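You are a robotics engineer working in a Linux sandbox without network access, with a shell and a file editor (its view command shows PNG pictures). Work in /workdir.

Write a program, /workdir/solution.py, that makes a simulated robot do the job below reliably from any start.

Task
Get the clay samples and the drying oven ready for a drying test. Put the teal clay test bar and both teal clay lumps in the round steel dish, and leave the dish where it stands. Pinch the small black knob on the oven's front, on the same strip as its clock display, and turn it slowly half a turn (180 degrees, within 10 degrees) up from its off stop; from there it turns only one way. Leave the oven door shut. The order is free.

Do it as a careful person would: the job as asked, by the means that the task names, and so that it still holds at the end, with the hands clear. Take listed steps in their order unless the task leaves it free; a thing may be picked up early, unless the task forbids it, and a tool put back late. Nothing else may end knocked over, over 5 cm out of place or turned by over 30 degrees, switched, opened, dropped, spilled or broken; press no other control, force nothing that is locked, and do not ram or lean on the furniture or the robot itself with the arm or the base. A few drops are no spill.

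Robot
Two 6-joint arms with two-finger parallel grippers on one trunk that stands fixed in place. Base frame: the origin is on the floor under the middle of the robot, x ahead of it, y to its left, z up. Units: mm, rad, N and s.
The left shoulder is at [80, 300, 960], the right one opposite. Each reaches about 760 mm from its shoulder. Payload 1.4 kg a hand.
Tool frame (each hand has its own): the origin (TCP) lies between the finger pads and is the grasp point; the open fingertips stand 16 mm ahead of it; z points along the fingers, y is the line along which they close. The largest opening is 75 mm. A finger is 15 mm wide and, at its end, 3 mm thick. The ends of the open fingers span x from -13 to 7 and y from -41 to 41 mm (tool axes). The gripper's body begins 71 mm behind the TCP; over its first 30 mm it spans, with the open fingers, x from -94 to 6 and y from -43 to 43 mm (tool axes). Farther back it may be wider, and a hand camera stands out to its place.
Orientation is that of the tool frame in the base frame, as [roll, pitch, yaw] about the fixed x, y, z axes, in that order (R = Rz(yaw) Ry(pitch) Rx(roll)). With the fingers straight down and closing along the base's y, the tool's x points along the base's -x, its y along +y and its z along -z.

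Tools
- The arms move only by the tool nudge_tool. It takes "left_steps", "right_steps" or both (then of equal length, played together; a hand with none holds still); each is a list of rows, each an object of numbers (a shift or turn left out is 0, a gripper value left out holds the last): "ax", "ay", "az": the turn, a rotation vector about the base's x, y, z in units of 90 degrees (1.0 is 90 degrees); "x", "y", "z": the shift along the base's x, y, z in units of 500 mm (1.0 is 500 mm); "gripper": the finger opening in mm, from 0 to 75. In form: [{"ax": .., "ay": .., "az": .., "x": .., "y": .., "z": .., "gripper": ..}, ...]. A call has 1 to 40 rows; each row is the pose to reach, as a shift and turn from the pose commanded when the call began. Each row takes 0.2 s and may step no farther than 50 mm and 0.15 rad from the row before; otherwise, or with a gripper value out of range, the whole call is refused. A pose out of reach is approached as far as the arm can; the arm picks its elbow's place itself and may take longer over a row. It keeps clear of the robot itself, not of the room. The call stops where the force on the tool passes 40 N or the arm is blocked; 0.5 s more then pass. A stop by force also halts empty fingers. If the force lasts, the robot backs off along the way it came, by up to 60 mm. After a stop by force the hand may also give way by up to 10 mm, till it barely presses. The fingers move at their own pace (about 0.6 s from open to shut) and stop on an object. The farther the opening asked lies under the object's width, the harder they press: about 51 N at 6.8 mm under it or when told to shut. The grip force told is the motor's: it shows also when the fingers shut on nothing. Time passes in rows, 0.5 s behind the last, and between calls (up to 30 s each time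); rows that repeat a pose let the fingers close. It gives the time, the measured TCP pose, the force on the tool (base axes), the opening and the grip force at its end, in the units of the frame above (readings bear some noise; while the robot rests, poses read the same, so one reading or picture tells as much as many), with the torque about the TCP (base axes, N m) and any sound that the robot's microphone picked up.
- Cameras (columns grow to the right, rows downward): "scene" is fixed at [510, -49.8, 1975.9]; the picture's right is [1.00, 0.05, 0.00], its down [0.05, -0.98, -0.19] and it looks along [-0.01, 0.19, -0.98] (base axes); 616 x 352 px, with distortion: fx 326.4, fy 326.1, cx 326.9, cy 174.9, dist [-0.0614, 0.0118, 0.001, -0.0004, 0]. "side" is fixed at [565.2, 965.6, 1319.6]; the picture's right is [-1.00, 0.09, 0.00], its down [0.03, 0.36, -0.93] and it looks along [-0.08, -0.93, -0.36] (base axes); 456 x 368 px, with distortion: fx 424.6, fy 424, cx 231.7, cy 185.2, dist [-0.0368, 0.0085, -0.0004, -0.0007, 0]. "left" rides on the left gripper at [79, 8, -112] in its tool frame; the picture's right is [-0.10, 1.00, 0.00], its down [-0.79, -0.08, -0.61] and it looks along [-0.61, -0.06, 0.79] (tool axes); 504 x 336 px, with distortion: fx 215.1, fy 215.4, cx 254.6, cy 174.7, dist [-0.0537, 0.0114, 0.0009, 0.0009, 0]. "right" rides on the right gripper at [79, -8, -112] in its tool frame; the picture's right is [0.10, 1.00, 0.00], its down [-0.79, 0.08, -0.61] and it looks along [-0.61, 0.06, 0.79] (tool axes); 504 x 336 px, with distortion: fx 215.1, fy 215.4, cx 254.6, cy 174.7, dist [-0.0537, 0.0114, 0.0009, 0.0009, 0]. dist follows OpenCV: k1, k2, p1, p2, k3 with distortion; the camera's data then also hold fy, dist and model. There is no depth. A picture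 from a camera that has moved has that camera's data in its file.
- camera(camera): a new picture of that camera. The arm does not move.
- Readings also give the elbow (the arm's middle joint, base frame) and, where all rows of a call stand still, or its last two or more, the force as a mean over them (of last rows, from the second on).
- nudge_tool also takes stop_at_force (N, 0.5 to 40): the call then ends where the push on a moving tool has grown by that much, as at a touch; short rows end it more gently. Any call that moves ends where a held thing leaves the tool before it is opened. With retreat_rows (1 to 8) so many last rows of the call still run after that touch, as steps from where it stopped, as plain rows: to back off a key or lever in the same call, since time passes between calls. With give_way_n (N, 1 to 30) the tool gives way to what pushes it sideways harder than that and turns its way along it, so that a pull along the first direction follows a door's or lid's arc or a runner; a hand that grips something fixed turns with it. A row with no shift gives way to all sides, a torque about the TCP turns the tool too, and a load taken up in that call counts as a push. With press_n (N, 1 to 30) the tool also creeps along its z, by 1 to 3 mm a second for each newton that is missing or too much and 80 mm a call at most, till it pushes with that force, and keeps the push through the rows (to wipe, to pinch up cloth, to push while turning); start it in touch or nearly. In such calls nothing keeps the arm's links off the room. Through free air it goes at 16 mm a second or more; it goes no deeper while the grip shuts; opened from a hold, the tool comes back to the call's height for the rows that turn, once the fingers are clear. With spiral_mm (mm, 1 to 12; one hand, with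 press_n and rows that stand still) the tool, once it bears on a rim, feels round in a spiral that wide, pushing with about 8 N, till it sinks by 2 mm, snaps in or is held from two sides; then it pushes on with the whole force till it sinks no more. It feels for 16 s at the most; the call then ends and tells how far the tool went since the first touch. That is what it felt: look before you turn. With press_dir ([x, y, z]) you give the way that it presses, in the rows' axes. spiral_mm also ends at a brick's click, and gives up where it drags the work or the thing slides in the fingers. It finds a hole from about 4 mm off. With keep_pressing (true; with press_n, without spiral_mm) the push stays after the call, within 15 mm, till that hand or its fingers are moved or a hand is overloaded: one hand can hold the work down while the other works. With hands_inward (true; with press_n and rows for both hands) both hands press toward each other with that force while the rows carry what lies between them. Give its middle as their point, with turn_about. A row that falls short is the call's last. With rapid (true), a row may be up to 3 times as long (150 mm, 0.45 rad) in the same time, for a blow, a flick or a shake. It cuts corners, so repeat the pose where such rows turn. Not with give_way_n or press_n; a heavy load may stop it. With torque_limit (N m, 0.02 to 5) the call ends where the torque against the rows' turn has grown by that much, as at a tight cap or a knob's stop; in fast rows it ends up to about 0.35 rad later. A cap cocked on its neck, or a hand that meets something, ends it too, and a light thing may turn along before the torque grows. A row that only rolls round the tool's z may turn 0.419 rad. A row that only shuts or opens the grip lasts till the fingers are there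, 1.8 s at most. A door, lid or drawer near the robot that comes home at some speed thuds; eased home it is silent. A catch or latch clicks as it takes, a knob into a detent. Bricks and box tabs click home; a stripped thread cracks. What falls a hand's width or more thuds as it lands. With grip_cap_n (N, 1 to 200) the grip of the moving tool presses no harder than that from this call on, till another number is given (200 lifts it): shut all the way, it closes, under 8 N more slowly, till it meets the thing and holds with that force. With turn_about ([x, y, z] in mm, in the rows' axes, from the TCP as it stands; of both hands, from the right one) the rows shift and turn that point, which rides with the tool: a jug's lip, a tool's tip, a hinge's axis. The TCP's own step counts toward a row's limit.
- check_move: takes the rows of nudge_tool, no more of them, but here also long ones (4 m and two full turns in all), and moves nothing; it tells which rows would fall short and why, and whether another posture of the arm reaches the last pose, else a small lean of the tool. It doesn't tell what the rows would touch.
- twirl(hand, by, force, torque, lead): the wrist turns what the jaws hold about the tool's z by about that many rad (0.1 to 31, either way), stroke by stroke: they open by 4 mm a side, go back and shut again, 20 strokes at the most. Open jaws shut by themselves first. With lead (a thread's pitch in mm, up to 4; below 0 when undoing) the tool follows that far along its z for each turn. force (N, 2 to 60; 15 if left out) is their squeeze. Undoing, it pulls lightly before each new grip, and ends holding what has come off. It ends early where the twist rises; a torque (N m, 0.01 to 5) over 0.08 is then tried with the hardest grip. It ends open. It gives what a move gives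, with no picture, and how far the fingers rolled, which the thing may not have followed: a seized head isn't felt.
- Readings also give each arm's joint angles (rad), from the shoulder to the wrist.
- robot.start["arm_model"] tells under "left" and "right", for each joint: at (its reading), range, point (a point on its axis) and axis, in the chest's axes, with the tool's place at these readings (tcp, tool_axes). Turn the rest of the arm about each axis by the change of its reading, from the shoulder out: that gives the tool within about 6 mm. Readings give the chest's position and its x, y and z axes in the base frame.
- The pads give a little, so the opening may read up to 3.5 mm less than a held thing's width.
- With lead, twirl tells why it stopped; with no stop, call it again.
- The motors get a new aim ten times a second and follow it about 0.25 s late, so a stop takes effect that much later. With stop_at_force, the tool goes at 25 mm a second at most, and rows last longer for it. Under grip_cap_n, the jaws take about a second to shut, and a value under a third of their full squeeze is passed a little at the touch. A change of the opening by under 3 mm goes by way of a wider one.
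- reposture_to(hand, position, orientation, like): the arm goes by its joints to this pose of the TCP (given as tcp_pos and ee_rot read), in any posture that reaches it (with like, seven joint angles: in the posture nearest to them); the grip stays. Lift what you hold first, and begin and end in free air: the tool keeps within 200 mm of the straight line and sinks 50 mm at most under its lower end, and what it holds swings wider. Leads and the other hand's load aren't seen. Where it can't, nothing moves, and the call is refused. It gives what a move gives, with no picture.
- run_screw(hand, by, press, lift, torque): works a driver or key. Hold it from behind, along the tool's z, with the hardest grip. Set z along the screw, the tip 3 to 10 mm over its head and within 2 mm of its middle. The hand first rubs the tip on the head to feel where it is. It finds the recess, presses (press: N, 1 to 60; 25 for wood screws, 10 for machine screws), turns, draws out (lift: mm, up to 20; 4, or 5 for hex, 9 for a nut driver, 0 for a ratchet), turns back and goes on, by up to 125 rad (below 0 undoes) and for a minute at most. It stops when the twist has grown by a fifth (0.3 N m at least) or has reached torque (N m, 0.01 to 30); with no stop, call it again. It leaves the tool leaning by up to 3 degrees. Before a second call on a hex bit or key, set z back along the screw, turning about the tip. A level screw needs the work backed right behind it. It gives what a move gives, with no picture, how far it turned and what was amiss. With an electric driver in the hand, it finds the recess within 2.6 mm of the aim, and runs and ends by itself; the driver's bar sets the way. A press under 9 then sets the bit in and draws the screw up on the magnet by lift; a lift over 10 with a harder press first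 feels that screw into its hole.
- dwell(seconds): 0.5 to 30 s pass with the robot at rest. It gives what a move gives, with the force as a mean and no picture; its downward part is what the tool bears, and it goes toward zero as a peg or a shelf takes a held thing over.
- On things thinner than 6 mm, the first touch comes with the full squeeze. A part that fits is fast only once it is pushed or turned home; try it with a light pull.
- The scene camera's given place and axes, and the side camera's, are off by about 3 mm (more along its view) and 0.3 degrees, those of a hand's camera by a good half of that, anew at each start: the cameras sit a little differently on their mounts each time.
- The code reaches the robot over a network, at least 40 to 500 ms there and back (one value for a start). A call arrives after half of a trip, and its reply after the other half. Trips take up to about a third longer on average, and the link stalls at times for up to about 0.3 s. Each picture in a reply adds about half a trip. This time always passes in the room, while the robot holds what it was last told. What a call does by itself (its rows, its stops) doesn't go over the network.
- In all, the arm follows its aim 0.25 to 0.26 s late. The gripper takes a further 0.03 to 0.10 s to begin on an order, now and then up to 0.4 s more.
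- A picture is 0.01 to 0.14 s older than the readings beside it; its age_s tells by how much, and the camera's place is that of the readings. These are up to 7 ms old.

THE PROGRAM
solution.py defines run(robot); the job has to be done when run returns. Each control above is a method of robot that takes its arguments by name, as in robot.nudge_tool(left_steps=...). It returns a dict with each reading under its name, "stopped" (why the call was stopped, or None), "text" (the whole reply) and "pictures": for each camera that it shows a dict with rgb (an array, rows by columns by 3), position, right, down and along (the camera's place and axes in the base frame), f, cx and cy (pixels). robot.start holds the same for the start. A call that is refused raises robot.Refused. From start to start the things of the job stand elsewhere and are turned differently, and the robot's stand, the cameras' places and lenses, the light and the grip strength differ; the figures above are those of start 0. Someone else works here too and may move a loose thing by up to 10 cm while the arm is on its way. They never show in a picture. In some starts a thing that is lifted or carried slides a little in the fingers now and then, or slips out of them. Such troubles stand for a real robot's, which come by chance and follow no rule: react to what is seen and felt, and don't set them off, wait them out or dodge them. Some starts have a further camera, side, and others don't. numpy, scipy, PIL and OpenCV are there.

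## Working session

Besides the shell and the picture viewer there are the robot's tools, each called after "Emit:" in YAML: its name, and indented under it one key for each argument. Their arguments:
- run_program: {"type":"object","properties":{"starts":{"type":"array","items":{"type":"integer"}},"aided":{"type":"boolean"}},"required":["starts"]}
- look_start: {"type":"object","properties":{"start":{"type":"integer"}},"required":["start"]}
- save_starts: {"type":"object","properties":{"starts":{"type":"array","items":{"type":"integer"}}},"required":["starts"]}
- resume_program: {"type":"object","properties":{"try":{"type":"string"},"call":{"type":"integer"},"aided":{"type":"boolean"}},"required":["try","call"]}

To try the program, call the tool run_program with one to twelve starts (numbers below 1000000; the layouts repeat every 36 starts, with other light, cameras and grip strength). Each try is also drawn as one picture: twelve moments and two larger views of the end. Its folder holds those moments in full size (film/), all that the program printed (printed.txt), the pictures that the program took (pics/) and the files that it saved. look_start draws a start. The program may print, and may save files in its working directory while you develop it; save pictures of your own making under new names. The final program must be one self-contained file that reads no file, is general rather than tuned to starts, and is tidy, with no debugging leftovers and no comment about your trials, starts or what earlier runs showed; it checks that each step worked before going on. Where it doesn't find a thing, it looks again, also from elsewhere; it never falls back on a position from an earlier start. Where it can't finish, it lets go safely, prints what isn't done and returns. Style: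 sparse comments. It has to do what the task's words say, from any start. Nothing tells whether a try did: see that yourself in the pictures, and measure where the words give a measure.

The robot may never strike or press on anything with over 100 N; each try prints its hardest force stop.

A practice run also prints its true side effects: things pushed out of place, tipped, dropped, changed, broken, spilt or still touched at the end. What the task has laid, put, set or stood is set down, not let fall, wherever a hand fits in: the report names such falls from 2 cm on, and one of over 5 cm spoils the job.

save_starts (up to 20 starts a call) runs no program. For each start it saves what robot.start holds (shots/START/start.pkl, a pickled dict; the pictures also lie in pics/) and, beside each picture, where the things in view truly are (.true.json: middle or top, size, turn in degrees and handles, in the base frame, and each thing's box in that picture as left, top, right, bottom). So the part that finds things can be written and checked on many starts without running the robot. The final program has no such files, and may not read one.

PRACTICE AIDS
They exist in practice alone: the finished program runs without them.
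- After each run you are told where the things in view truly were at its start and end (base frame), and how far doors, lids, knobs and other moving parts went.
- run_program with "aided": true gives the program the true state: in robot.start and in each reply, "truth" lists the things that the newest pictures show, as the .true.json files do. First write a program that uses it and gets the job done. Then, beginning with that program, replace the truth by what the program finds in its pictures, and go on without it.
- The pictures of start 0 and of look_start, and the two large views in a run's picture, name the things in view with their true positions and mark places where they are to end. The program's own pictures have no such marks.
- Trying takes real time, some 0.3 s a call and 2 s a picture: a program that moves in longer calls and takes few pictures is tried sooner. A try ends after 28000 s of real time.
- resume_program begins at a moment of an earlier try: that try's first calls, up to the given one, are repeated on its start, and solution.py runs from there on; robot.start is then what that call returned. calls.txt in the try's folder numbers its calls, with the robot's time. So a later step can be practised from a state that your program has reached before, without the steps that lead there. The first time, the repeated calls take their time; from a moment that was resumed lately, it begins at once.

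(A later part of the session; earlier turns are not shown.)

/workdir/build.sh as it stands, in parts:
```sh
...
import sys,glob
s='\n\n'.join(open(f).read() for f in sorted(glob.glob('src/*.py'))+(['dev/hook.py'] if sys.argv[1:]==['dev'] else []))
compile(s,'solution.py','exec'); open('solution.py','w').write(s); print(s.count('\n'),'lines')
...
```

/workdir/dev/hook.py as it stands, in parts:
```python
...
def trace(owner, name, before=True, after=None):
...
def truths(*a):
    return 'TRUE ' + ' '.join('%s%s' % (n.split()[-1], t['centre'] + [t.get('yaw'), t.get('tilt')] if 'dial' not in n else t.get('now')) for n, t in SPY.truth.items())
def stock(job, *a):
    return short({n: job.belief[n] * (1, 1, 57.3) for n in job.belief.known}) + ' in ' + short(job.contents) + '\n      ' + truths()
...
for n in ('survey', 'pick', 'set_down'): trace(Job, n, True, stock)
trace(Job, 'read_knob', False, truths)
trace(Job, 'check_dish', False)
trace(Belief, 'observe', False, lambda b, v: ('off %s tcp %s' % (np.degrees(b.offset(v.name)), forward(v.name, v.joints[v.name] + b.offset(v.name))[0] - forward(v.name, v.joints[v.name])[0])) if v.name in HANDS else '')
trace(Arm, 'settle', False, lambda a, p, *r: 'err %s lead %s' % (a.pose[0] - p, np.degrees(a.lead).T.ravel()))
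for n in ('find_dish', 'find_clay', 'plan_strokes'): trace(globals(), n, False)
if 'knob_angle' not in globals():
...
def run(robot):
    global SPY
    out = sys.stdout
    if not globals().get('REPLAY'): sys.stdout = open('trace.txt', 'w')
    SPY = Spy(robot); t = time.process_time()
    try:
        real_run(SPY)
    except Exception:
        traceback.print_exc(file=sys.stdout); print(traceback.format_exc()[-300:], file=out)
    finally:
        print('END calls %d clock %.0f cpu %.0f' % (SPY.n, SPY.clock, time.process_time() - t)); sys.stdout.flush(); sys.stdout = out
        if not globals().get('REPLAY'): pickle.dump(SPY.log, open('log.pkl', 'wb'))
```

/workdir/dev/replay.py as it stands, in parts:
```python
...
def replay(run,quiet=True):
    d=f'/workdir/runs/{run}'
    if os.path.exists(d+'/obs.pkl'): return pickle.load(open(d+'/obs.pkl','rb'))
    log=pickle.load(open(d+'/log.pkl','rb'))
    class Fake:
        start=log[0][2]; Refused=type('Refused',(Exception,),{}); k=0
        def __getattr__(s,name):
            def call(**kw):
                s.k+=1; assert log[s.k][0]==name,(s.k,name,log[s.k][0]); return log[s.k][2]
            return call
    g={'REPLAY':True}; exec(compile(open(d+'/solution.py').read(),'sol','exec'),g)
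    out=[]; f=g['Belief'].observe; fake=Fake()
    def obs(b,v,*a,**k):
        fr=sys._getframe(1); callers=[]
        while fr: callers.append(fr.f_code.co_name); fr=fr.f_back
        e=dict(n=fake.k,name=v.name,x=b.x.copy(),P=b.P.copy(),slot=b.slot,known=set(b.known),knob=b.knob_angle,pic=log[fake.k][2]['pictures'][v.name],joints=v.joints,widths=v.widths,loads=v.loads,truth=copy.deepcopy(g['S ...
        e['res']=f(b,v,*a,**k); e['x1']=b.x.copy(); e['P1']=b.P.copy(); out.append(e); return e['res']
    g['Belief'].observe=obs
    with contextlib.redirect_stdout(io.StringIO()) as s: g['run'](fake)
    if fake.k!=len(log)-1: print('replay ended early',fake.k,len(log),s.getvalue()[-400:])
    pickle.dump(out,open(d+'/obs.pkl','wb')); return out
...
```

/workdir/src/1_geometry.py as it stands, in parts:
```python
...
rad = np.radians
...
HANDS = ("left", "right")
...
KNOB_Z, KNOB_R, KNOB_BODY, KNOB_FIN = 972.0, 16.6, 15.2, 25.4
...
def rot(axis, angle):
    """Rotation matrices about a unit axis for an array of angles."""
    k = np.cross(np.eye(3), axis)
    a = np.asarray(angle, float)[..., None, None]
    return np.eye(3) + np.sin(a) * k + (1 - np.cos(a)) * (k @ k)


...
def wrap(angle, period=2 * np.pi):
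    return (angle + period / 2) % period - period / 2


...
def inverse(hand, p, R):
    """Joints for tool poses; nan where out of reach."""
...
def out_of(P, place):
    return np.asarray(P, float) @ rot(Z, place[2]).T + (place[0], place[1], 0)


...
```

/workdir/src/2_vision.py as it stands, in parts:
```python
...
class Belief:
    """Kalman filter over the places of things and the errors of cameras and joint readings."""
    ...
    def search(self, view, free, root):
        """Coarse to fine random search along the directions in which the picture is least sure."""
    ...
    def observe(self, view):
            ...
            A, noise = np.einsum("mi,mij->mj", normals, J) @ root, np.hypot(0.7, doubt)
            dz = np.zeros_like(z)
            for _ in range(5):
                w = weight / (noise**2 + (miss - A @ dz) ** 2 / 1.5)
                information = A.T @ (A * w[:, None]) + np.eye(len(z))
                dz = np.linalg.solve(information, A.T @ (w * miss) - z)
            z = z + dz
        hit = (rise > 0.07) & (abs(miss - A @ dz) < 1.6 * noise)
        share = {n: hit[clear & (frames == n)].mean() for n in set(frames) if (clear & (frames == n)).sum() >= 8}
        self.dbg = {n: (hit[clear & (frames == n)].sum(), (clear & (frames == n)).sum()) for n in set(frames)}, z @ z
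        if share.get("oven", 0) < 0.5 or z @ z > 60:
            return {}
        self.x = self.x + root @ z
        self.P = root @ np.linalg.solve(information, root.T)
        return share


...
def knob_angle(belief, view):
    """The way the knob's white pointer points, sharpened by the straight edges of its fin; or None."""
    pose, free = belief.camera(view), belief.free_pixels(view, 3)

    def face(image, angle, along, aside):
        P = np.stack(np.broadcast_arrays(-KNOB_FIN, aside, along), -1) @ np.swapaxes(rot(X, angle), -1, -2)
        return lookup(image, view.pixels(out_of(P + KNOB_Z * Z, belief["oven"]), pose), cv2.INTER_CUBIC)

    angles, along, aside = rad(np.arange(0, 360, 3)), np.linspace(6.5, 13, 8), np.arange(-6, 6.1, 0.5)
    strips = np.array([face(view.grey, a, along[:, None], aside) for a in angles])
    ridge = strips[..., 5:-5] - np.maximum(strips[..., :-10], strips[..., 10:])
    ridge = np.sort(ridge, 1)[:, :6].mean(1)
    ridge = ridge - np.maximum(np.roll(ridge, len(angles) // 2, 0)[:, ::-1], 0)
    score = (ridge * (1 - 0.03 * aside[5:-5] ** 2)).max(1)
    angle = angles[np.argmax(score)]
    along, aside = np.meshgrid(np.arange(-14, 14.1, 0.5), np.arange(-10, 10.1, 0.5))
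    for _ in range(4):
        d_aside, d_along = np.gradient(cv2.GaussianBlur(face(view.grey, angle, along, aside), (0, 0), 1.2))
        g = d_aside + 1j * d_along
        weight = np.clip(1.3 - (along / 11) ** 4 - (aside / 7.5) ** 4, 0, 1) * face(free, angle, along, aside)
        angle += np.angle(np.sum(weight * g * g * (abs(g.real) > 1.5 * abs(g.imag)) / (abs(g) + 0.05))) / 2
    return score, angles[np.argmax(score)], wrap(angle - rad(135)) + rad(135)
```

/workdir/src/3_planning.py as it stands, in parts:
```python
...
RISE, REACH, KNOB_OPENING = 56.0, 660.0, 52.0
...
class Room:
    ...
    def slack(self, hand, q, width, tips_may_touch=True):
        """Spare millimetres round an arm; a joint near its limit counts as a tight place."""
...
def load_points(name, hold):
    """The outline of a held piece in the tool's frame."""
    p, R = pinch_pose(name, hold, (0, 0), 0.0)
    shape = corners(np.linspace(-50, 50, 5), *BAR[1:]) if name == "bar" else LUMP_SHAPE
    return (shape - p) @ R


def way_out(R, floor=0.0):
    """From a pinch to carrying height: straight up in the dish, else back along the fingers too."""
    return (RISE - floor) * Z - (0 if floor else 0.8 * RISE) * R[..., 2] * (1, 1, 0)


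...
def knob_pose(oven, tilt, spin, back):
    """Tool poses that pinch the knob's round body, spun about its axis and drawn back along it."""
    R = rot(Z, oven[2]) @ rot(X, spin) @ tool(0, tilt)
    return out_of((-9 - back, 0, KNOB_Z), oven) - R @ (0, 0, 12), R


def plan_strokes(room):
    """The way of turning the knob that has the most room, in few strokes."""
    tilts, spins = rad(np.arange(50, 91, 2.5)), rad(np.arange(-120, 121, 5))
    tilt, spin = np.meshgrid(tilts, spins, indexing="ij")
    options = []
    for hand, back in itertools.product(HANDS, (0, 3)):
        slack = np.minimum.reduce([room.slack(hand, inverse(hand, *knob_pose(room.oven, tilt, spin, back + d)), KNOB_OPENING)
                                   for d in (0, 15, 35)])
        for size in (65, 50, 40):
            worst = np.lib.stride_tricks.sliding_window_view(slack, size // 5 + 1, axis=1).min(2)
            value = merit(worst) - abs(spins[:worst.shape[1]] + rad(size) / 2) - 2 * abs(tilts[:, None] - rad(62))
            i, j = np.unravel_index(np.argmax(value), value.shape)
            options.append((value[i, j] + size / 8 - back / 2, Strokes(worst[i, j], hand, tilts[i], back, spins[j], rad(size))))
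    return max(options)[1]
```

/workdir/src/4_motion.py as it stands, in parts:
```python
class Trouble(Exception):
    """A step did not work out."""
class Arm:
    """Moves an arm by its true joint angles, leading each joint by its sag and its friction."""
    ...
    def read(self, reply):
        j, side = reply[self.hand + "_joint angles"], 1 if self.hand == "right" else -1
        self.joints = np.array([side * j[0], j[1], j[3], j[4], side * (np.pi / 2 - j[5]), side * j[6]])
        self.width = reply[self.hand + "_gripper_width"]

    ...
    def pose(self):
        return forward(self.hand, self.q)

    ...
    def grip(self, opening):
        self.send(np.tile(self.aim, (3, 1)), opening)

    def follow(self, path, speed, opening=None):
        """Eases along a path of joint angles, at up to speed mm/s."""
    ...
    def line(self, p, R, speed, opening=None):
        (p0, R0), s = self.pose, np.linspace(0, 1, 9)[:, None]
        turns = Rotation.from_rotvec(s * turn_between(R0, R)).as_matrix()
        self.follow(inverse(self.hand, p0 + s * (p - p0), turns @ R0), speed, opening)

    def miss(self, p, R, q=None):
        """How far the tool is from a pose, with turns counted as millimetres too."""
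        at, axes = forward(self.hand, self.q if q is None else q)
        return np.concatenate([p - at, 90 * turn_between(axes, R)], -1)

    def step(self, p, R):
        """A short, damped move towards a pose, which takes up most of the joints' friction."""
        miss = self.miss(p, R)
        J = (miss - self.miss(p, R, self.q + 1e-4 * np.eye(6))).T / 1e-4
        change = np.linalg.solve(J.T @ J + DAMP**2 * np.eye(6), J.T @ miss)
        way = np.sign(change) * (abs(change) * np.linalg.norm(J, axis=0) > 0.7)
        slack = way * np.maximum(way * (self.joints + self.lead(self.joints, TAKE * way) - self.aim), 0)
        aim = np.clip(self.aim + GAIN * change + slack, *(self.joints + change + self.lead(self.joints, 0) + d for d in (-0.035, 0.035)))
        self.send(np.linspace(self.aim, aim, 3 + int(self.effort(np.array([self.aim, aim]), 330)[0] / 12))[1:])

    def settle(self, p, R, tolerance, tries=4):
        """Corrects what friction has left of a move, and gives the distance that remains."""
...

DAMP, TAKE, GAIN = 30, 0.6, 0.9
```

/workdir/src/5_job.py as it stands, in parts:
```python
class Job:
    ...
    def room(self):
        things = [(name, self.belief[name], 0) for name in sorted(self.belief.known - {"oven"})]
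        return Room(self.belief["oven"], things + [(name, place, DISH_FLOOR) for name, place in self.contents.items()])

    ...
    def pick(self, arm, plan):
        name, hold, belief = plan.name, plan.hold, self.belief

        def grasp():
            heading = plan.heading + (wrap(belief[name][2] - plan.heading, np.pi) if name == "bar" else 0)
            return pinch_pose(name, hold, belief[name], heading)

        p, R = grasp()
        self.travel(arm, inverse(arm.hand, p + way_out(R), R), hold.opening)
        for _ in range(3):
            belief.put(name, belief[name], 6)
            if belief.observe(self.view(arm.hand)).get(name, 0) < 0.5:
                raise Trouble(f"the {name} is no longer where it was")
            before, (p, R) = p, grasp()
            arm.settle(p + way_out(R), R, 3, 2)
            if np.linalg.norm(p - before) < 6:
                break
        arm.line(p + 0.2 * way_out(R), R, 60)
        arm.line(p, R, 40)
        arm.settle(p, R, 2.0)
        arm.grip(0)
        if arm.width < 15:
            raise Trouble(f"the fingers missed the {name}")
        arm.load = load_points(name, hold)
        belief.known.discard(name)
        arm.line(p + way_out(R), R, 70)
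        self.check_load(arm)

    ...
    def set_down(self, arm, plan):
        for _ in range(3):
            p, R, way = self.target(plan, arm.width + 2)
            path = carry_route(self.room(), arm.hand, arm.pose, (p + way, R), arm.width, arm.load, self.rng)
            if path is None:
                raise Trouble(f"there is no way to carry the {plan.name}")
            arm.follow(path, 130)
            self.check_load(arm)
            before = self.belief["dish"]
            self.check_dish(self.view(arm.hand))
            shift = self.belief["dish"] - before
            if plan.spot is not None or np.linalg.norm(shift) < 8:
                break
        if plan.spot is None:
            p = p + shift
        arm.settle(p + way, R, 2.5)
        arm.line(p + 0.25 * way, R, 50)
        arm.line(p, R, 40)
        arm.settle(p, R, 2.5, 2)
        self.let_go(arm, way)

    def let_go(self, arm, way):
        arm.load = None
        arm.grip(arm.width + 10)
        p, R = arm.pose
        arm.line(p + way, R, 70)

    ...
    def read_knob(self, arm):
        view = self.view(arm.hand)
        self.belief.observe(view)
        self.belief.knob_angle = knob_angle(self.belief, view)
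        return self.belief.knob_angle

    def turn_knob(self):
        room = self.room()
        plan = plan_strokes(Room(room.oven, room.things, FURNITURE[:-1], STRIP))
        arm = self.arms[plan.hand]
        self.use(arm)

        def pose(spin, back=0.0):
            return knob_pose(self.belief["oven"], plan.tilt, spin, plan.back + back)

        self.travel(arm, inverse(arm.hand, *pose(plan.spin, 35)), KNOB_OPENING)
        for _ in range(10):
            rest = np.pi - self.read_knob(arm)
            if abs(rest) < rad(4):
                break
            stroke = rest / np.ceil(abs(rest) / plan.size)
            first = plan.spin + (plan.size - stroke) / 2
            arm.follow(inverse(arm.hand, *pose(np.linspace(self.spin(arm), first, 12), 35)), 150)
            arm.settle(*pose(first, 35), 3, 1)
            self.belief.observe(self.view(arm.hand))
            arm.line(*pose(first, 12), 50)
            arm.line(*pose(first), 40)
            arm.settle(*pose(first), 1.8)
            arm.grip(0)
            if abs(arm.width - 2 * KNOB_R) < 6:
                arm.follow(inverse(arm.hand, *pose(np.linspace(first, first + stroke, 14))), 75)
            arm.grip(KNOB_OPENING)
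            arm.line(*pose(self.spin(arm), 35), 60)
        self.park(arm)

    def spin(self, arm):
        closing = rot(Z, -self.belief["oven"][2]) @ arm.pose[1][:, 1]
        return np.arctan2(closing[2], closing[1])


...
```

View /workdir/view/m.png

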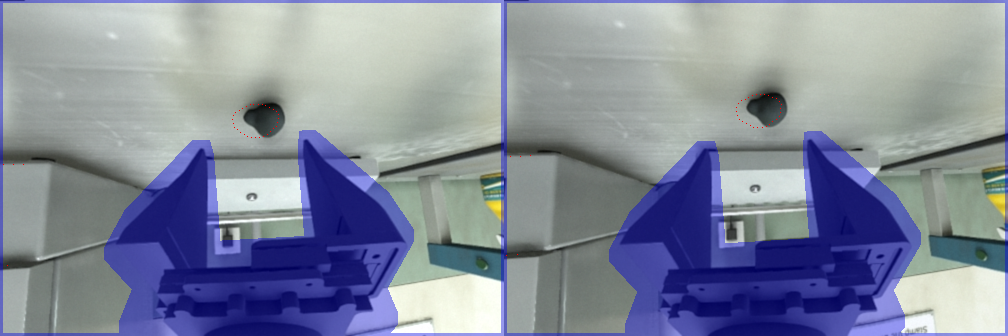

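```bash
cd /workdir && python3 - <<'E'
s=open('src/2_vision.py').read()
s=s.replace('''        self.dbg = {n: (hit[clear & (frames == n)].sum(), (clear & (frames == n)).sum()) for n in set(frames)}, z @ z
        if share.get("oven", 0) < 0.5 or z @ z > 60:
''','''        if share.get("oven", max(share.values(), default=0)) < 0.5 or z @ z > 60:
''')
s=s.replace('if (clear & (frames == n)).sum() >= 8}','if (clear & (frames == n)).sum() >= (20 if n == "oven" else 8)}')
s=s.replace('''    angle = angles[np.argmax(score)]
''','''    k = np.argmax(score + 0.3 * np.exp(-(wrap(angles - belief.knob_angle) / rad(30)) ** 2))
    if score[k] < 0.25:
        return None
    angle = angles[k]
''')
s=s.replace("return score, angles[np.argmax(score)], wrap(","return wrap(")
open('src/2_vision.py','w').write(s)

s=open('src/4_motion.py').read()
s=s.replace('DAMP**2','30**2').replace('TAKE * way','0.8 * way').replace('GAIN * change','0.95 * change').replace('''

DAMP, TAKE, GAIN = 30, 0.6, 0.9
''','''
    def approach(self, p, R, tolerance):
        """Goes to a pose in short steps and stops where it is held up. Gives the distance left."""
        start = self.pose[0]
        for goal in np.linspace(start, p, int(np.linalg.norm(p - start) / 11) + 2)[1:]:
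            self.step(goal, R)
            if self.settle(goal, R, 5, 2) > 7:
                return np.linalg.norm(self.miss(p, R))
        return self.settle(p, R, tolerance, 2)
''')
open('src/4_motion.py','w').write(s)

s=open('src/5_job.py').read()
s=s.replace('''        arm.line(p + 0.2 * way_out(R), R, 60)
        arm.line(p, R, 40)
        arm.settle(p, R, 2.0)
''','''        arm.line(p + 0.55 * way_out(R), R, 60)
        if arm.approach(p, R, 2.0) > 10:
            raise Trouble(f"the fingers do not get round the {name}")
''')
s=s.replace('''        arm.load = load_points(name, hold)
        belief.known.discard(name)
        arm.line(p + way_out(R), R, 70)
''','''        arm.load, arm.weight = load_points(name, hold), 1.0 if name == "bar" else 0.35
        belief.known.discard(name)
        way = way_out(R)
        for part in (0, 0.3, 0.6, 1):
            top = p + way * (part, part, 1)
            if self.room().slack(arm.hand, inverse(arm.hand, top, R), arm.width) > 8:
                break
        arm.line(top, R, 70)
''')
s=s.replace('''        arm.line(p + 0.25 * way, R, 50)
        arm.line(p, R, 40)
        arm.settle(p, R, 2.5, 2)
''','''        arm.approach(p, R, 2.5)
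''')
s=s.replace("        arm.load = None\n","        arm.load, arm.weight = None, 0.0\n")
s=s.replace('''        self.belief.knob_angle = knob_angle(self.belief, view)
        return self.belief.knob_angle
''','''        angle = knob_angle(self.belief, view)
        if angle is not None:
            self.belief.knob_angle = angle
        return self.belief.knob_angle
''')
s=s.replace('''            arm.line(*pose(first, 12), 50)
            arm.line(*pose(first), 40)
            arm.settle(*pose(first), 1.8)
            arm.grip(0)
            if abs(arm.width - 2 * KNOB_R) < 6:
                arm.follow(inverse(arm.hand, *pose(np.linspace(first, first + stroke, 14))), 75)
            arm.grip(KNOB_OPENING)
''','''            arm.settle(*pose(first, 26), 2.5)
            if arm.approach(*pose(first), 2.5) < 6:
                arm.grip(0)
                if abs(arm.width - 2 * KNOB_R) < 6:
                    before = self.spin(arm)
                    arm.follow(inverse(arm.hand, *pose(before + np.linspace(0, stroke, 14))), 75)
                    self.belief.knob_angle += self.spin(arm) - before
                arm.grip(KNOB_OPENING)
''')
open('src/5_job.py','w').write(s)
s=open('src/3_planning.py').read()
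s=s.replace("out_of((-9 - back, 0, KNOB_Z), oven)","out_of((-11 - back, 0, KNOB_Z), oven)").replace("product(HANDS, (0, 3))","product(HANDS, (0, 2))")
open('src/3_planning.py','w').write(s)

s=open('dev/hook.py').read()
s=s.replace('''trace(Arm, 'settle', False, lambda a, p, *r: 'err %s lead %s' % (a.pose[0] - p, np.degrees(a.lead).T.ravel()))
''','''trace(Arm, 'approach', False, lambda a, p, *r: 'err %s sag %s' % (a.pose[0] - p, np.degrees(a.sag)))
OBS = []
def keep_observe(f):
    def g(b, v, *a, **k):
        fr, callers = sys._getframe(1), []
        while fr: callers.append(fr.f_code.co_name); fr = fr.f_back
        n = max(i for i, l in enumerate(SPY.log) if l[0] == 'camera' and l[1]['camera'] == v.name)
        e = dict(n=n, name=v.name, x=b.x.copy(), P=b.P.copy(), slot=b.slot, known=set(b.known), knob=b.knob_angle, joints=v.joints, widths=v.widths, loads=v.loads, truth=dict(SPY.truth), callers=callers)
        e['res'] = f(b, v, *a, **k); e['x1'], e['P1'] = b.x.copy(), b.P.copy(); OBS.append(e)
        return e['res']
    return g
Belief.observe = keep_observe(Belief.observe)
def keep_send(f):
    def g(arm, *a, **k):
        try: return f(arm, *a, **k)
        finally:
            if arm.load is not None and arm.width > 15:
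                p, R = arm.pose
                t = min((t for n, t in SPY.truth.items() if 'clay' in n), key=lambda t: np.linalg.norm(np.array(t['centre']) - p))
                d = np.array(t['centre']) - p; h = np.arctan2(R[1, 2], R[0, 2])
                print('         held', t['name'][5:], (d @ rot(Z, h)), 'tilt', t.get('tilt'))
    return g
Arm.send = keep_send(Arm.send)
''')
s=s.replace("if not globals().get('REPLAY'): pickle.dump(SPY.log, open('log.pkl', 'wb'))","if not globals().get('REPLAY'): pickle.dump(SPY.log, open('log.pkl', 'wb')); pickle.dump(OBS, open('obs.pkl', 'wb'))")
s=s.replace("trace(Job, 'read_knob', False, truths)","trace(Job, 'read_knob', False, lambda j, *a: 'deg %.1f true %s' % (np.degrees(j.belief.knob_angle), [t.get('now') for n, t in SPY.truth.items() if 'dial' in n]))")
s=s.replace("for n, t in SPY.truth.items())\ndef stock","for n, t in SPY.truth.items() if n[:4] in ('clay', 'stee'))\ndef stock")
open('dev/hook.py','w').write(s)
s=open('dev/replay.py').read()
s=s.replace('''    if os.path.exists(d+'/obs.pkl'): return pickle.load(open(d+'/obs.pkl','rb'))
    log=pickle.load(open(d+'/log.pkl','rb'))
''','''    log=pickle.load(open(d+'/log.pkl','rb'))
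    if os.path.exists(d+'/obs.pkl'):
        O=pickle.load(open(d+'/obs.pkl','rb'))
        for e in O:
            if 'pic' not in e: e['pic']=log[e['n']][2]['pictures'][e['name']]
        return O
''')
open('dev/replay.py','w').write(s)
E
./build.sh dev
```

```text
1389 lines
```

Emit:
run_program:
  starts: [0,5,6,7,8,9,10,12]
  aided: true

```text
start 0: the program ran to its end; ended at 231 s after 127 calls; force stops 0; side effects: none; picture: runs/012_start0/film.png
truly, at the start (base frame, mm): clay test bar middle [668.0, 248.0, 912.0], turned -40.0 degrees; steel parts dish middle [623.0, 13.0, 921.0], turned -36.0 degrees; clay lump middle [560.0, 253.0, 909.0], turned -79.0 degrees; clay lump middle [607.0, 454.0, 910.0], turned 19.0 degrees; drying oven heat dial middle [704.0, -190.0, 972.0], turned to 0.0 degrees (shut 0.0, open 270.0); bench scale tare button middle [776.0, 470.0, 964.0], slid to -0.0 (shut 0.0, open 2.0)
truly, at the end (base frame, mm): clay test bar middle [633.0, 18.0, 926.0], turned -51.0 degrees; steel parts dish middle [622.0, 10.0, 921.0], turned -38.0 degrees; clay lump middle [608.0, -30.0, 923.0], turned -123.0 degrees; clay lump middle [592.0, 8.0, 924.0], turned 43.0 degrees; drying oven heat dial middle [704.0, -190.0, 972.0], turned to 180.6 degrees (shut 0.0, open 270.0); bench scale tare button middle [776.0, 470.0, 964.0], slid to -0.0 (shut 0.0, open 2.0)
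truly, parts that move: drying oven heat dial turns from 0 (shut) to 270 (open) degrees: 0 at the start, 0 to 180.6 on the way, 180.6 at the end; bench scale tare button slides from 0 (shut) to 2 (open) mm: -0 at the start, -0 to -0 on the way, -0 at the end; drying oven door turns from 0 (shut) to 110 (open) degrees: 0 at the start, 0 to 0 on the way, 0 at the end

start 5: the program ran to its end; ended at 224 s after 126 calls; force stops 0; side effects: none; picture: runs/012_start5/film.png
truly, at the start (base frame, mm): clay test bar middle [587.0, 85.0, 912.0], turned 172.0 degrees; steel parts dish middle [620.0, -86.0, 921.0], turned -59.0 degrees; clay lump middle [553.0, 180.0, 909.0], turned 146.0 degrees; clay lump middle [543.0, 289.0, 910.0], turned 82.0 degrees; drying oven heat dial middle [704.0, -290.0, 972.0], turned to 0.0 degrees (shut 0.0, open 270.0); bench scale tare button middle [776.0, 370.0, 964.0], slid to -0.0 (shut 0.0, open 2.0)
truly, at the end (base frame, mm): clay test bar middle [616.0, -68.0, 926.0], turned -177.0 degrees; steel parts dish middle [618.0, -89.0, 921.0], turned -55.0 degrees; clay lump middle [613.0, -121.0, 923.0], turned 124.0 degrees; clay lump middle [581.0, -107.0, 929.0], turned 64.0 degrees; drying oven heat dial middle [704.0, -290.0, 972.0], turned to 180.5 degrees (shut 0.0, open 270.0); bench scale tare button middle [776.0, 370.0, 964.0], slid to -0.0 (shut 0.0, open 2.0); drying oven door middle [721.0, -133.0, 1255.0], turned to 0.0 degrees (shut 0.0, open 110.0)
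truly, parts that move: drying oven heat dial turns from 0 (shut) to 270 (open) degrees: 0 at the start, 0 to 180.5 on the way, 180.5 at the end; bench scale tare button slides from 0 (shut) to 2 (open) mm: -0 at the start, -0 to -0 on the way, -0 at the end; drying oven door turns from 0 (shut) to 110 (open) degrees: 0 at the start, 0 to 0 on the way, 0 at the end

start 6: the program ran to its end; ended at 259 s after 125 calls; force stops 0; side effects: none; picture: runs/012_start6/film.png
truly, at the start (base frame, mm): clay test bar middle [660.0, 60.0, 912.0], turned -123.0 degrees; steel parts dish middle [563.0, -130.0, 921.0], turned -88.0 degrees; clay lump middle [572.0, 150.0, 909.0], turned -33.0 degrees; clay lump middle [539.0, 261.0, 910.0], turned -77.0 degrees; drying oven heat dial middle [704.0, -240.0, 972.0], turned to 0.0 degrees (shut 0.0, open 270.0); bench scale tare button middle [776.0, 420.0, 964.0], slid to -0.0 (shut 0.0, open 2.0)
truly, at the end (base frame, mm): clay test bar middle [571.0, -128.0, 926.0], turned -118.0 degrees; steel parts dish middle [560.0, -129.0, 921.0], turned -84.0 degrees; clay lump middle [531.0, -108.0, 923.0], turned -30.0 degrees; clay lump middle [524.0, -151.0, 925.0], turned -88.0 degrees; drying oven heat dial middle [704.0, -240.0, 972.0], turned to 179.9 degrees (shut 0.0, open 270.0); bench scale tare button middle [776.0, 420.0, 964.0], slid to -0.0 (shut 0.0, open 2.0); drying oven door middle [721.0, -83.0, 1255.0], turned to 0.0 degrees (shut 0.0, open 110.0)
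truly, parts that move: drying oven heat dial turns from 0 (shut) to 270 (open) degrees: 0 at the start, 0 to 179.9 on the way, 179.9 at the end; bench scale tare button slides from 0 (shut) to 2 (open) mm: -0 at the start, -0 to -0 on the way, -0 at the end; drying oven door turns from 0 (shut) to 110 (open) degrees: 0 at the start, 0 to 0 on the way, 0 at the end

start 7: the program ran to its end; ended at 308 s after 185 calls; force stops 0; side effects: none; picture: runs/012_start7/film.png
truly, at the start (base frame, mm): clay test bar middle [673.0, 202.0, 912.0], turned 5.0 degrees; steel parts dish middle [626.0, -132.0, 921.0], turned -102.0 degrees; clay lump middle [565.0, 181.0, 909.0], turned -49.0 degrees; clay lump middle [572.0, 332.0, 910.0], turned -50.0 degrees; drying oven heat dial middle [704.0, -240.0, 972.0], turned to 0.0 degrees (shut 0.0, open 270.0)
truly, at the end (base frame, mm): clay test bar middle [628.0, -148.0, 926.0], turned 5.0 degrees; steel parts dish middle [626.0, -132.0, 921.0], turned -102.0 degrees; clay lump middle [602.0, -106.0, 923.0], turned -53.0 degrees; clay lump middle [642.0, -96.0, 924.0], turned -133.0 degrees; drying oven heat dial middle [704.0, -240.0, 972.0], turned to 179.6 degrees (shut 0.0, open 270.0); drying oven door middle [721.0, -83.0, 1255.0], turned to 0.0 degrees (shut 0.0, open 110.0)
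truly, parts that move: drying oven heat dial turns from 0 (shut) to 270 (open) degrees: 0 at the start, 0 to 179.6 on the way, 179.6 at the end; drying oven door turns from 0 (shut) to 110 (open) degrees: 0 at the start, 0 to 0 on the way, 0 at the end; bench scale tare button slides from 0 (shut) to 2 (open) mm: -0 at the start, -0 to -0 on the way, -0 at the end

start 8: the program ran to its end; ended at 412 s after 245 calls; force stops 0; side effects: none; picture: runs/012_start8/film.png
truly, at the start (base frame, mm): clay test bar middle [560.0, 6.0, 912.0], turned 117.0 degrees; steel parts dish middle [607.0, -194.0, 921.0], turned 56.0 degrees; clay lump middle [644.0, 118.0, 909.0], turned 149.0 degrees; clay lump middle [685.0, 326.0, 910.0], turned -49.0 degrees; drying oven heat dial middle [704.0, -190.0, 972.0], turned to 0.0 degrees (shut 0.0, open 270.0); bench scale tare button middle [776.0, 470.0, 964.0], slid to -0.0 (shut 0.0, open 2.0)
truly, at the end (base frame, mm): clay test bar middle [603.0, -215.0, 926.0], turned 173.0 degrees; steel parts dish middle [606.0, -194.0, 921.0], turned 54.0 degrees; clay lump middle [623.0, -163.0, 923.0], turned 169.0 degrees; clay lump middle [582.0, -161.0, 924.0], turned -94.0 degrees; drying oven heat dial middle [704.0, -190.0, 972.0], turned to 180.7 degrees (shut 0.0, open 270.0); bench scale tare button middle [776.0, 470.0, 964.0], slid to -0.0 (shut 0.0, open 2.0)
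truly, parts that move: drying oven heat dial turns from 0 (shut) to 270 (open) degrees: 0 at the start, 0 to 180.7 on the way, 180.7 at the end; bench scale tare button slides from 0 (shut) to 2 (open) mm: -0 at the start, -0 to -0 on the way, -0 at the end; drying oven door turns from 0 (shut) to 110 (open) degrees: 0 at the start, 0 to 0 on the way, 0 at the end

start 9: the program ran to its end; ended at 274 s after 170 calls; force stops 0; side effects: none; picture: runs/012_start9/film.png
truly, at the start (base frame, mm): clay test bar middle [541.0, 47.0, 912.0], turned 174.0 degrees; steel parts dish middle [583.0, -180.0, 921.0], turned 153.0 degrees; clay lump middle [513.0, 203.0, 909.0], turned 113.0 degrees; clay lump middle [656.0, 355.0, 910.0], turned -139.0 degrees; drying oven heat dial middle [704.0, -290.0, 972.0], turned to 0.0 degrees (shut 0.0, open 270.0); bench scale tare button middle [776.0, 370.0, 964.0], slid to -0.0 (shut 0.0, open 2.0)
truly, at the end (base frame, mm): clay test bar middle [581.0, -197.0, 926.0], turned -180.0 degrees; steel parts dish middle [583.0, -180.0, 921.0], turned 153.0 degrees; clay lump middle [597.0, -146.0, 923.0], turned 147.0 degrees; clay lump middle [549.0, -152.0, 924.0], turned 174.0 degrees; drying oven heat dial middle [704.0, -290.0, 972.0], turned to 179.5 degrees (shut 0.0, open 270.0); bench scale tare button middle [776.0, 370.0, 964.0], slid to -0.0 (shut 0.0, open 2.0); drying oven door middle [721.0, -133.0, 1255.0], turned to 0.0 degrees (shut 0.0, open 110.0)
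truly, parts that move: drying oven heat dial turns from 0 (shut) to 270 (open) degrees: 0 at the start, 0 to 179.5 on the way, 179.5 at the end; bench scale tare button slides from 0 (shut) to 2 (open) mm: -0 at the start, -0 to -0 on the way, -0 at the end; drying oven door turns from 0 (shut) to 110 (open) degrees: 0 at the start, 0 to 0 on the way, 0 at the end

start 10: the program ran to its end; ended at 261 s after 149 calls; force stops 0; side effects: none; picture: runs/012_start10/film.png
truly, at the start (base frame, mm): clay test bar middle [524.0, 119.0, 912.0], turned -143.0 degrees; steel parts dish middle [585.0, -75.0, 921.0], turned 160.0 degrees; clay lump middle [616.0, 245.0, 909.0], turned 103.0 degrees; clay lump middle [667.0, 224.0, 910.0], turned -86.0 degrees; drying oven heat dial middle [704.0, -190.0, 972.0], turned to 0.0 degrees (shut 0.0, open 270.0); bench scale tare button middle [776.0, 470.0, 964.0], slid to -0.0 (shut 0.0, open 2.0)
truly, at the end (base frame, mm): clay test bar middle [575.0, -61.0, 926.0], turned -149.0 degrees; steel parts dish middle [585.0, -76.0, 921.0], turned 159.0 degrees; clay lump middle [585.0, -118.0, 923.0], turned 56.0 degrees; clay lump middle [615.0, -89.0, 924.0], turned -76.0 degrees; drying oven heat dial middle [704.0, -190.0, 972.0], turned to 180.2 degrees (shut 0.0, open 270.0); bench scale tare button middle [776.0, 470.0, 964.0], slid to -0.0 (shut 0.0, open 2.0)
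truly, parts that move: drying oven heat dial turns from 0 (shut) to 270 (open) degrees: 0 at the start, 0 to 180.2 on the way, 180.2 at the end; bench scale tare button slides from 0 (shut) to 2 (open) mm: -0 at the start, -0 to -0 on the way, -0 at the end; drying oven door turns from 0 (shut) to 110 (open) degrees: 0 at the start, 0 to 0 on the way, 0 at the end

start 12: the program ran to its end; ended at 302 s after 191 calls; force stops 0; side effects: none; picture: runs/012_start12/film.png
truly, at the start (base frame, mm): clay test bar middle [600.0, -23.0, 912.0], turned 53.0 degrees; steel parts dish middle [566.0, -260.0, 921.0], turned 169.0 degrees; clay lump middle [605.0, 99.0, 909.0], turned 46.0 degrees; clay lump middle [592.0, 243.0, 910.0], turned -75.0 degrees; drying oven heat dial middle [704.0, -240.0, 972.0], turned to 0.0 degrees (shut 0.0, open 270.0); bench scale tare button middle [776.0, 420.0, 964.0], slid to -0.0 (shut 0.0, open 2.0)
truly, at the end (base frame, mm): clay test bar middle [584.0, -268.0, 926.0], turned 64.0 degrees; steel parts dish middle [566.0, -259.0, 921.0], turned 169.0 degrees; clay lump middle [537.0, -260.0, 923.0], turned -1.0 degrees; clay lump middle [560.0, -227.0, 924.0], turned -68.0 degrees; drying oven heat dial middle [704.0, -240.0, 972.0], turned to 180.7 degrees (shut 0.0, open 270.0); bench scale tare button middle [776.0, 420.0, 964.0], slid to -0.0 (shut 0.0, open 2.0); drying oven door middle [721.0, -83.0, 1255.0], turned to 0.0 degrees (shut 0.0, open 110.0)
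truly, parts that move: drying oven heat dial turns from 0 (shut) to 270 (open) degrees: 0 at the start, 0 to 180.7 on the way, 180.7 at the end; bench scale tare button slides from 0 (shut) to 2 (open) mm: -0 at the start, -0 to -0 on the way, -0 at the end; drying oven door turns from 0 (shut) to 110 (open) degrees: 0 at the start, 0 to 0 on the way, 0 at the end
```

```bash
cd /workdir && for s in 0 5 6 7 8 9 10 12; do echo == $s; grep -E "Starting|END|pick\(.*\)$|plan_strokes|Traceback|-> \{\}" runs/012_start$s/trace.txt | sed -E 's/<<run.*>\)/)/' | cut -c1-150;  grep read_knob runs/012_start$s/trace.txt | sed -E 's/.*deg//' | tr '\n' ' '; echo; done
```

```text
== 0
#8 t19 pick(left T(14.8 bar left t51 l0 s0 o56 h321 None))
#35 t64 pick(left T(7.8 first lump left t45 l0 s0 o70 h15 None))
Starting over, as the left arm was stopped (stopped in row 4 (left hand): the held thing left the tool; the commanded pose is now the measured one).
#59 t104 pick(left T(6.6 first lump left t51 l0 s0 o70 h0 None))
Starting over, as a pose is out of the left arm's reach.
   #81 plan_strokes() -> [9.55 right 1.18 0 -0.61 1.13] 
END calls 127 clock 231 cpu 16
 1.2 true [0.0]  59.4 true [58.8]  119.2 true [117.8]  179.8 true [180.6] 
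== 5
#8 t18 pick(right T(13.7 bar right t55 l10 s0 o56 h353 None))
#32 t55 pick(right T(8.4 first lump right t55 l0 s0 o70 h45 None))
#62 t106 pick(left T(0.0 first lump left t55 l0 s0 o70 h0 None))
Starting over, as a pose is out of the left arm's reach.
   #89 plan_strokes() -> [9.55 right 1.18 0 -0.61 1.13] 
END calls 126 clock 224 cpu 15
 -0.8 true [0.0]  61.4 true [60.1]  118.2 true [118.9]  178.7 true [180.5] 
== 6
#8 t20 pick(right T(3.8 bar right t51 l-10 s-37 o56 h57 None))
#40 t79 pick(left T(8.0 first lump left t45 l0 s0 o70 h-15 None))
#65 t126 pick(left T(3.9 first lump left t55 l0 s0 o70 h0 None))
   #89 plan_strokes() -> [9.34 right 1.18 0 -0.70 1.13] 
END calls 125 clock 259 cpu 15
 -1.4 true [0.0]  60.0 true [59.6]  119.8 true [119.4]  178.6 true [179.9] 
== 7
#8 t17 pick(left T(5.7 bar left t45 l0 s-15 o56 h5 [566.3 -16.4   0. ]))
#38 t65 pick(right T(16.0 bar right t38 l0 s0 o56 h0 None))
#65 t102 pick(left T(6.3 first lump left t55 l0 s0 o70 h-15 None))
#92 t148 pick(left T(0.7 second lump left t20 l0 s0 o70 h0 [536.5 100.3  -0.3]))
#116 t188 pick(right T(10.1 first lump right t45 l0 s0 o70 h45 None))
   #144 plan_strokes() -> [9.55 right 1.18 0 -0.52 1.13] 
END calls 185 clock 308 cpu 22
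 0.2 true [0.0]  60.5 true [59.5]  118.2 true [118.5]  178.5 true [179.6] 
== 8
#8 t18 pick(left T(6.4 bar left t38 l0 s0 o56 h297 [568.7  -3.3   0. ]))
#43 t78 pick(right T(16.0 bar right t38 l0 s0 o56 h-1 None))
#73 t122 pick(left T(-1.8 first lump left t38 l0 s0 o70 h-15 [538.   -3.5  -0.3]))
#104 t171 pick(right T(10.5 first lump right t38 l0 s0 o70 h30 None))
Starting over, as the fingers missed the first lump.
#117 t194 pick(right T(10.5 first lump right t38 l0 s0 o70 h30 None))
#141 t234 pick(left T(-2.1 first lump left t45 l0 s0 o70 h0 [537.7 -43.6   0. ]))
#166 t277 pick(right T(8.5 first lump right t45 l0 s0 o70 h30 None))
   #190 plan_strokes() -> [3.35 right 1.00 0 -0.87 0.87] 
END calls 245 clock 412 cpu 30
 -0.9 true [0.0]  46.1 true [45.8]  90.6 true [90.4]  134.5 true [135.0]  179.4 true [180.7] 
== 9
#8 t17 pick(right T(15.5 bar right t45 l0 s0 o56 h353 None))
Starting over, as the right arm was stopped (stopped in row 8 (right hand): the held thing left the tool; the commanded pose is now the measured one).
#23 t39 pick(right T(15.5 bar right t45 l0 s0 o56 h354 None))
#49 t78 pick(right T(11.5 first lump right t55 l0 s0 o70 h45 None))
#81 t130 pick(left T(-1.4 first lump left t38 l0 s0 o70 h0 [540.6 -28.5   0. ]))
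#105 t166 pick(right T(8.8 first lump right t30 l0 s0 o70 h30 None))
   #129 plan_strokes() -> [9.55 right 1.18 0 -0.61 1.13] 
END calls 170 clock 274 cpu 23
 -0.2 true [0.0]  60.1 true [59.7]  119.3 true [118.9]  178.0 true [179.5] 
== 10
#9 t20 pick(right T(15.8 bar right t45 l0 s0 o56 h37 None))
#39 t66 pick(left T(9.0 first lump left t55 l0 s0 o70 h0 None))
   #52 observe(view:left) -> {} off [ 0.7 -1.9  2.7 -1.3 -1.5  3.3] tcp [2.  5.7 6.1]
#62 t104 pick(left T(-2.0 first lump left t45 l0 s0 o70 h0 [539.4  74.    0. ]))
#84 t140 pick(right T(8.6 first lump right t45 l0 s0 o70 h30 None))
   #109 plan_strokes() -> [9.55 right 1.18 0 -0.61 1.13] 
END calls 149 clock 260 cpu 20
 0.6 true [0.0]  61.0 true [59.4]  119.2 true [119.3]  180.3 true [180.2] 
== 12
#8 t18 pick(right T(15.7 bar right t45 l0 s0 o56 h52 None))
#37 t61 pick(left T(6.0 first lump left t38 l0 s0 o70 h-15 [548.3 -60.3  -0.3]))
#65 t101 pick(right T(16.2 first lump right t30 l0 s0 o70 h30 None))
#89 t136 pick(left T(-0.5 second lump left t30 l0 s0 o70 h0 [547.7  59.9   0. ]))
#112 t172 pick(right T(9.3 second lump right t38 l0 s0 o70 h30 None))
   #135 plan_strokes() -> [5.38 right 1.00 2 -0.96 0.87] 
END calls 191 clock 302 cpu 22
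 0.6 true [0.0]  45.3 true [46.1]  90.3 true [89.9]  136.3 true [135.7]  179.3 true [180.7] 
```

```bash
cd /workdir && cat > dev/held.py <<'E'
import sys,re
for r in sys.argv[1:]:
    seq=[]
    for l in open(f'/workdir/runs/{r}/trace.txt'):
        m=re.search(r'held (.*) \[(.*)\] tilt (.*)',l)
        if m: seq.append((m[1],[round(float(x)) for x in m[2].split()],m[3]))
        elif seq and re.search(r'let_go|recover',l):
            out=[seq[0]]
            for s in seq[1:]:
                if max(abs(a-b) for a,b in zip(s[1],out[-1][1]))>3 or abs(float(s[2])-float(out[-1][2]))>4: out.append(s)
            print(r,seq[0][0],' > '.join('%s t%s'%(s[1],s[2]) for s in out+[seq[-1]])); seq=[]
E
python3 dev/held.py $(cd runs; ls -d 012*)
```

```text
012_start0 test bar [8, -6, -5] t1 > [5, -2, -6] t1 > [6, -6, -5] t0 > [5, -8, -6] t1
012_start0 lump [-10, -13, -16] t60 > [-8, -5, -13] t60 > [-6, -9, -15] t60 > [-7, -8, -14] t60
012_start0 lump [4, -7, -10] t22 > [10, -1, -9] t22 > [9, -7, -12] t23 > [10, -6, -9] t23
012_start10 test bar [0, -5, -9] t1 > [-1, -3, -8] t3
012_start10 lump [17, -7, -4] t17 > [15, -4, -12] t17 > [16, -3, -12] t19
012_start10 lump [4, -8, -10] t26 > [3, -8, -9] t26
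012_start10 lump [0, 0, -9] t26 > [-4, -3, -8] t24 > [-3, -1, -8] t25
012_start12 test bar [5, 6, -8] t1 > [9, 8, -7] t1 > [6, 4, -8] t1 > [5, 4, -9] t0
012_start12 lump [4, -3, -11] t22 > [4, -5, -14] t22
012_start12 lump [0, 2, -10] t22 > [-5, 6, -14] t22 > [-2, 1, -12] t22 > [-3, 0, -11] t22
012_start12 lump [-6, 0, -7] t26 > [-8, -4, -8] t26 > [-7, -3, -8] t26
012_start12 lump [-7, 1, -12] t26 > [-5, 3, -10] t26
012_start5 test bar [2, 3, -11] t11 > [2, 4, -5] t12 > [1, 3, -6] t11
012_start5 lump [4, 4, -11] t21 > [2, 5, -6] t20 > [5, 3, -2] t19 > [5, -1, -3] t18 > [5, 3, -2] t21 > [6, 3, -1] t21
012_start5 lump [6, -4, -6] t27 > [12, 0, -6] t27 > [11, -4, -8] t29 > [11, -2, -7] t26
012_start6 test bar [44, 5, -12] t8 > [44, 6, -8] t8 > [42, 3, -8] t8
012_start6 lump [12, 1, -14] t35 > [12, 4, -12] t34
012_start6 lump [4, -6, -7] t26 > [5, 1, -7] t27 > [2, -4, -8] t27 > [3, -4, -8] t27
012_start7 test bar [22, -6, -7] t1 > [21, -3, -6] t0
012_start7 test bar [10, 0, -8] t0 > [9, 5, -7] t1 > [10, 1, -7] t0 > [10, 1, -7] t0
012_start7 lump [11, 1, -14] t35 > [10, 3, -18] t35 > [10, 3, -14] t35 > [10, 4, -14] t35
012_start7 lump [7, -2, -8] t27 > [5, -4, -9] t27
012_start7 lump [3, -3, -10] t26 > [4, 5, -7] t26 > [5, 1, -10] t26 > [6, 1, -9] t25
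012_start8 test bar [11, -4, -13] t1 > [5, -7, -13] t1 > [5, -9, -12] t3
012_start8 test bar [6, -6, -7] t1 > [3, -2, -6] t1 > [4, -6, -7] t0 > [3, -5, -4] t0
012_start8 lump [14, -6, -12] t23 > [13, -7, -10] t25
012_start8 lump [-3, -7, -19] t37 > [2, -4, -16] t38 > [2, -9, -17] t37 > [2, -9, -16] t38
012_start8 lump [10, -9, -8] t26 > [6, -9, -9] t27 > [6, -10, -9] t27
012_start8 lump [-2, -7, -10] t26 > [2, -2, -8] t26 > [6, -6, -7] t28 > [6, -6, -8] t28
012_start9 test bar [5, -2, -5] t1 > [2, -2, -3] t1
012_start9 lump [5, -2, -9] t21 > [3, -6, -6] t20 > [7, -4, -7] t20 > [6, -4, -6] t21
012_start9 lump [1, 0, -12] t27 > [-1, -4, -11] t29 > [-1, -3, -10] t29
012_start9 lump [-10, 1, -10] t30 > [-12, 6, -8] t30 > [-9, 1, -8] t30 > [-6, 0, -9] t30
```

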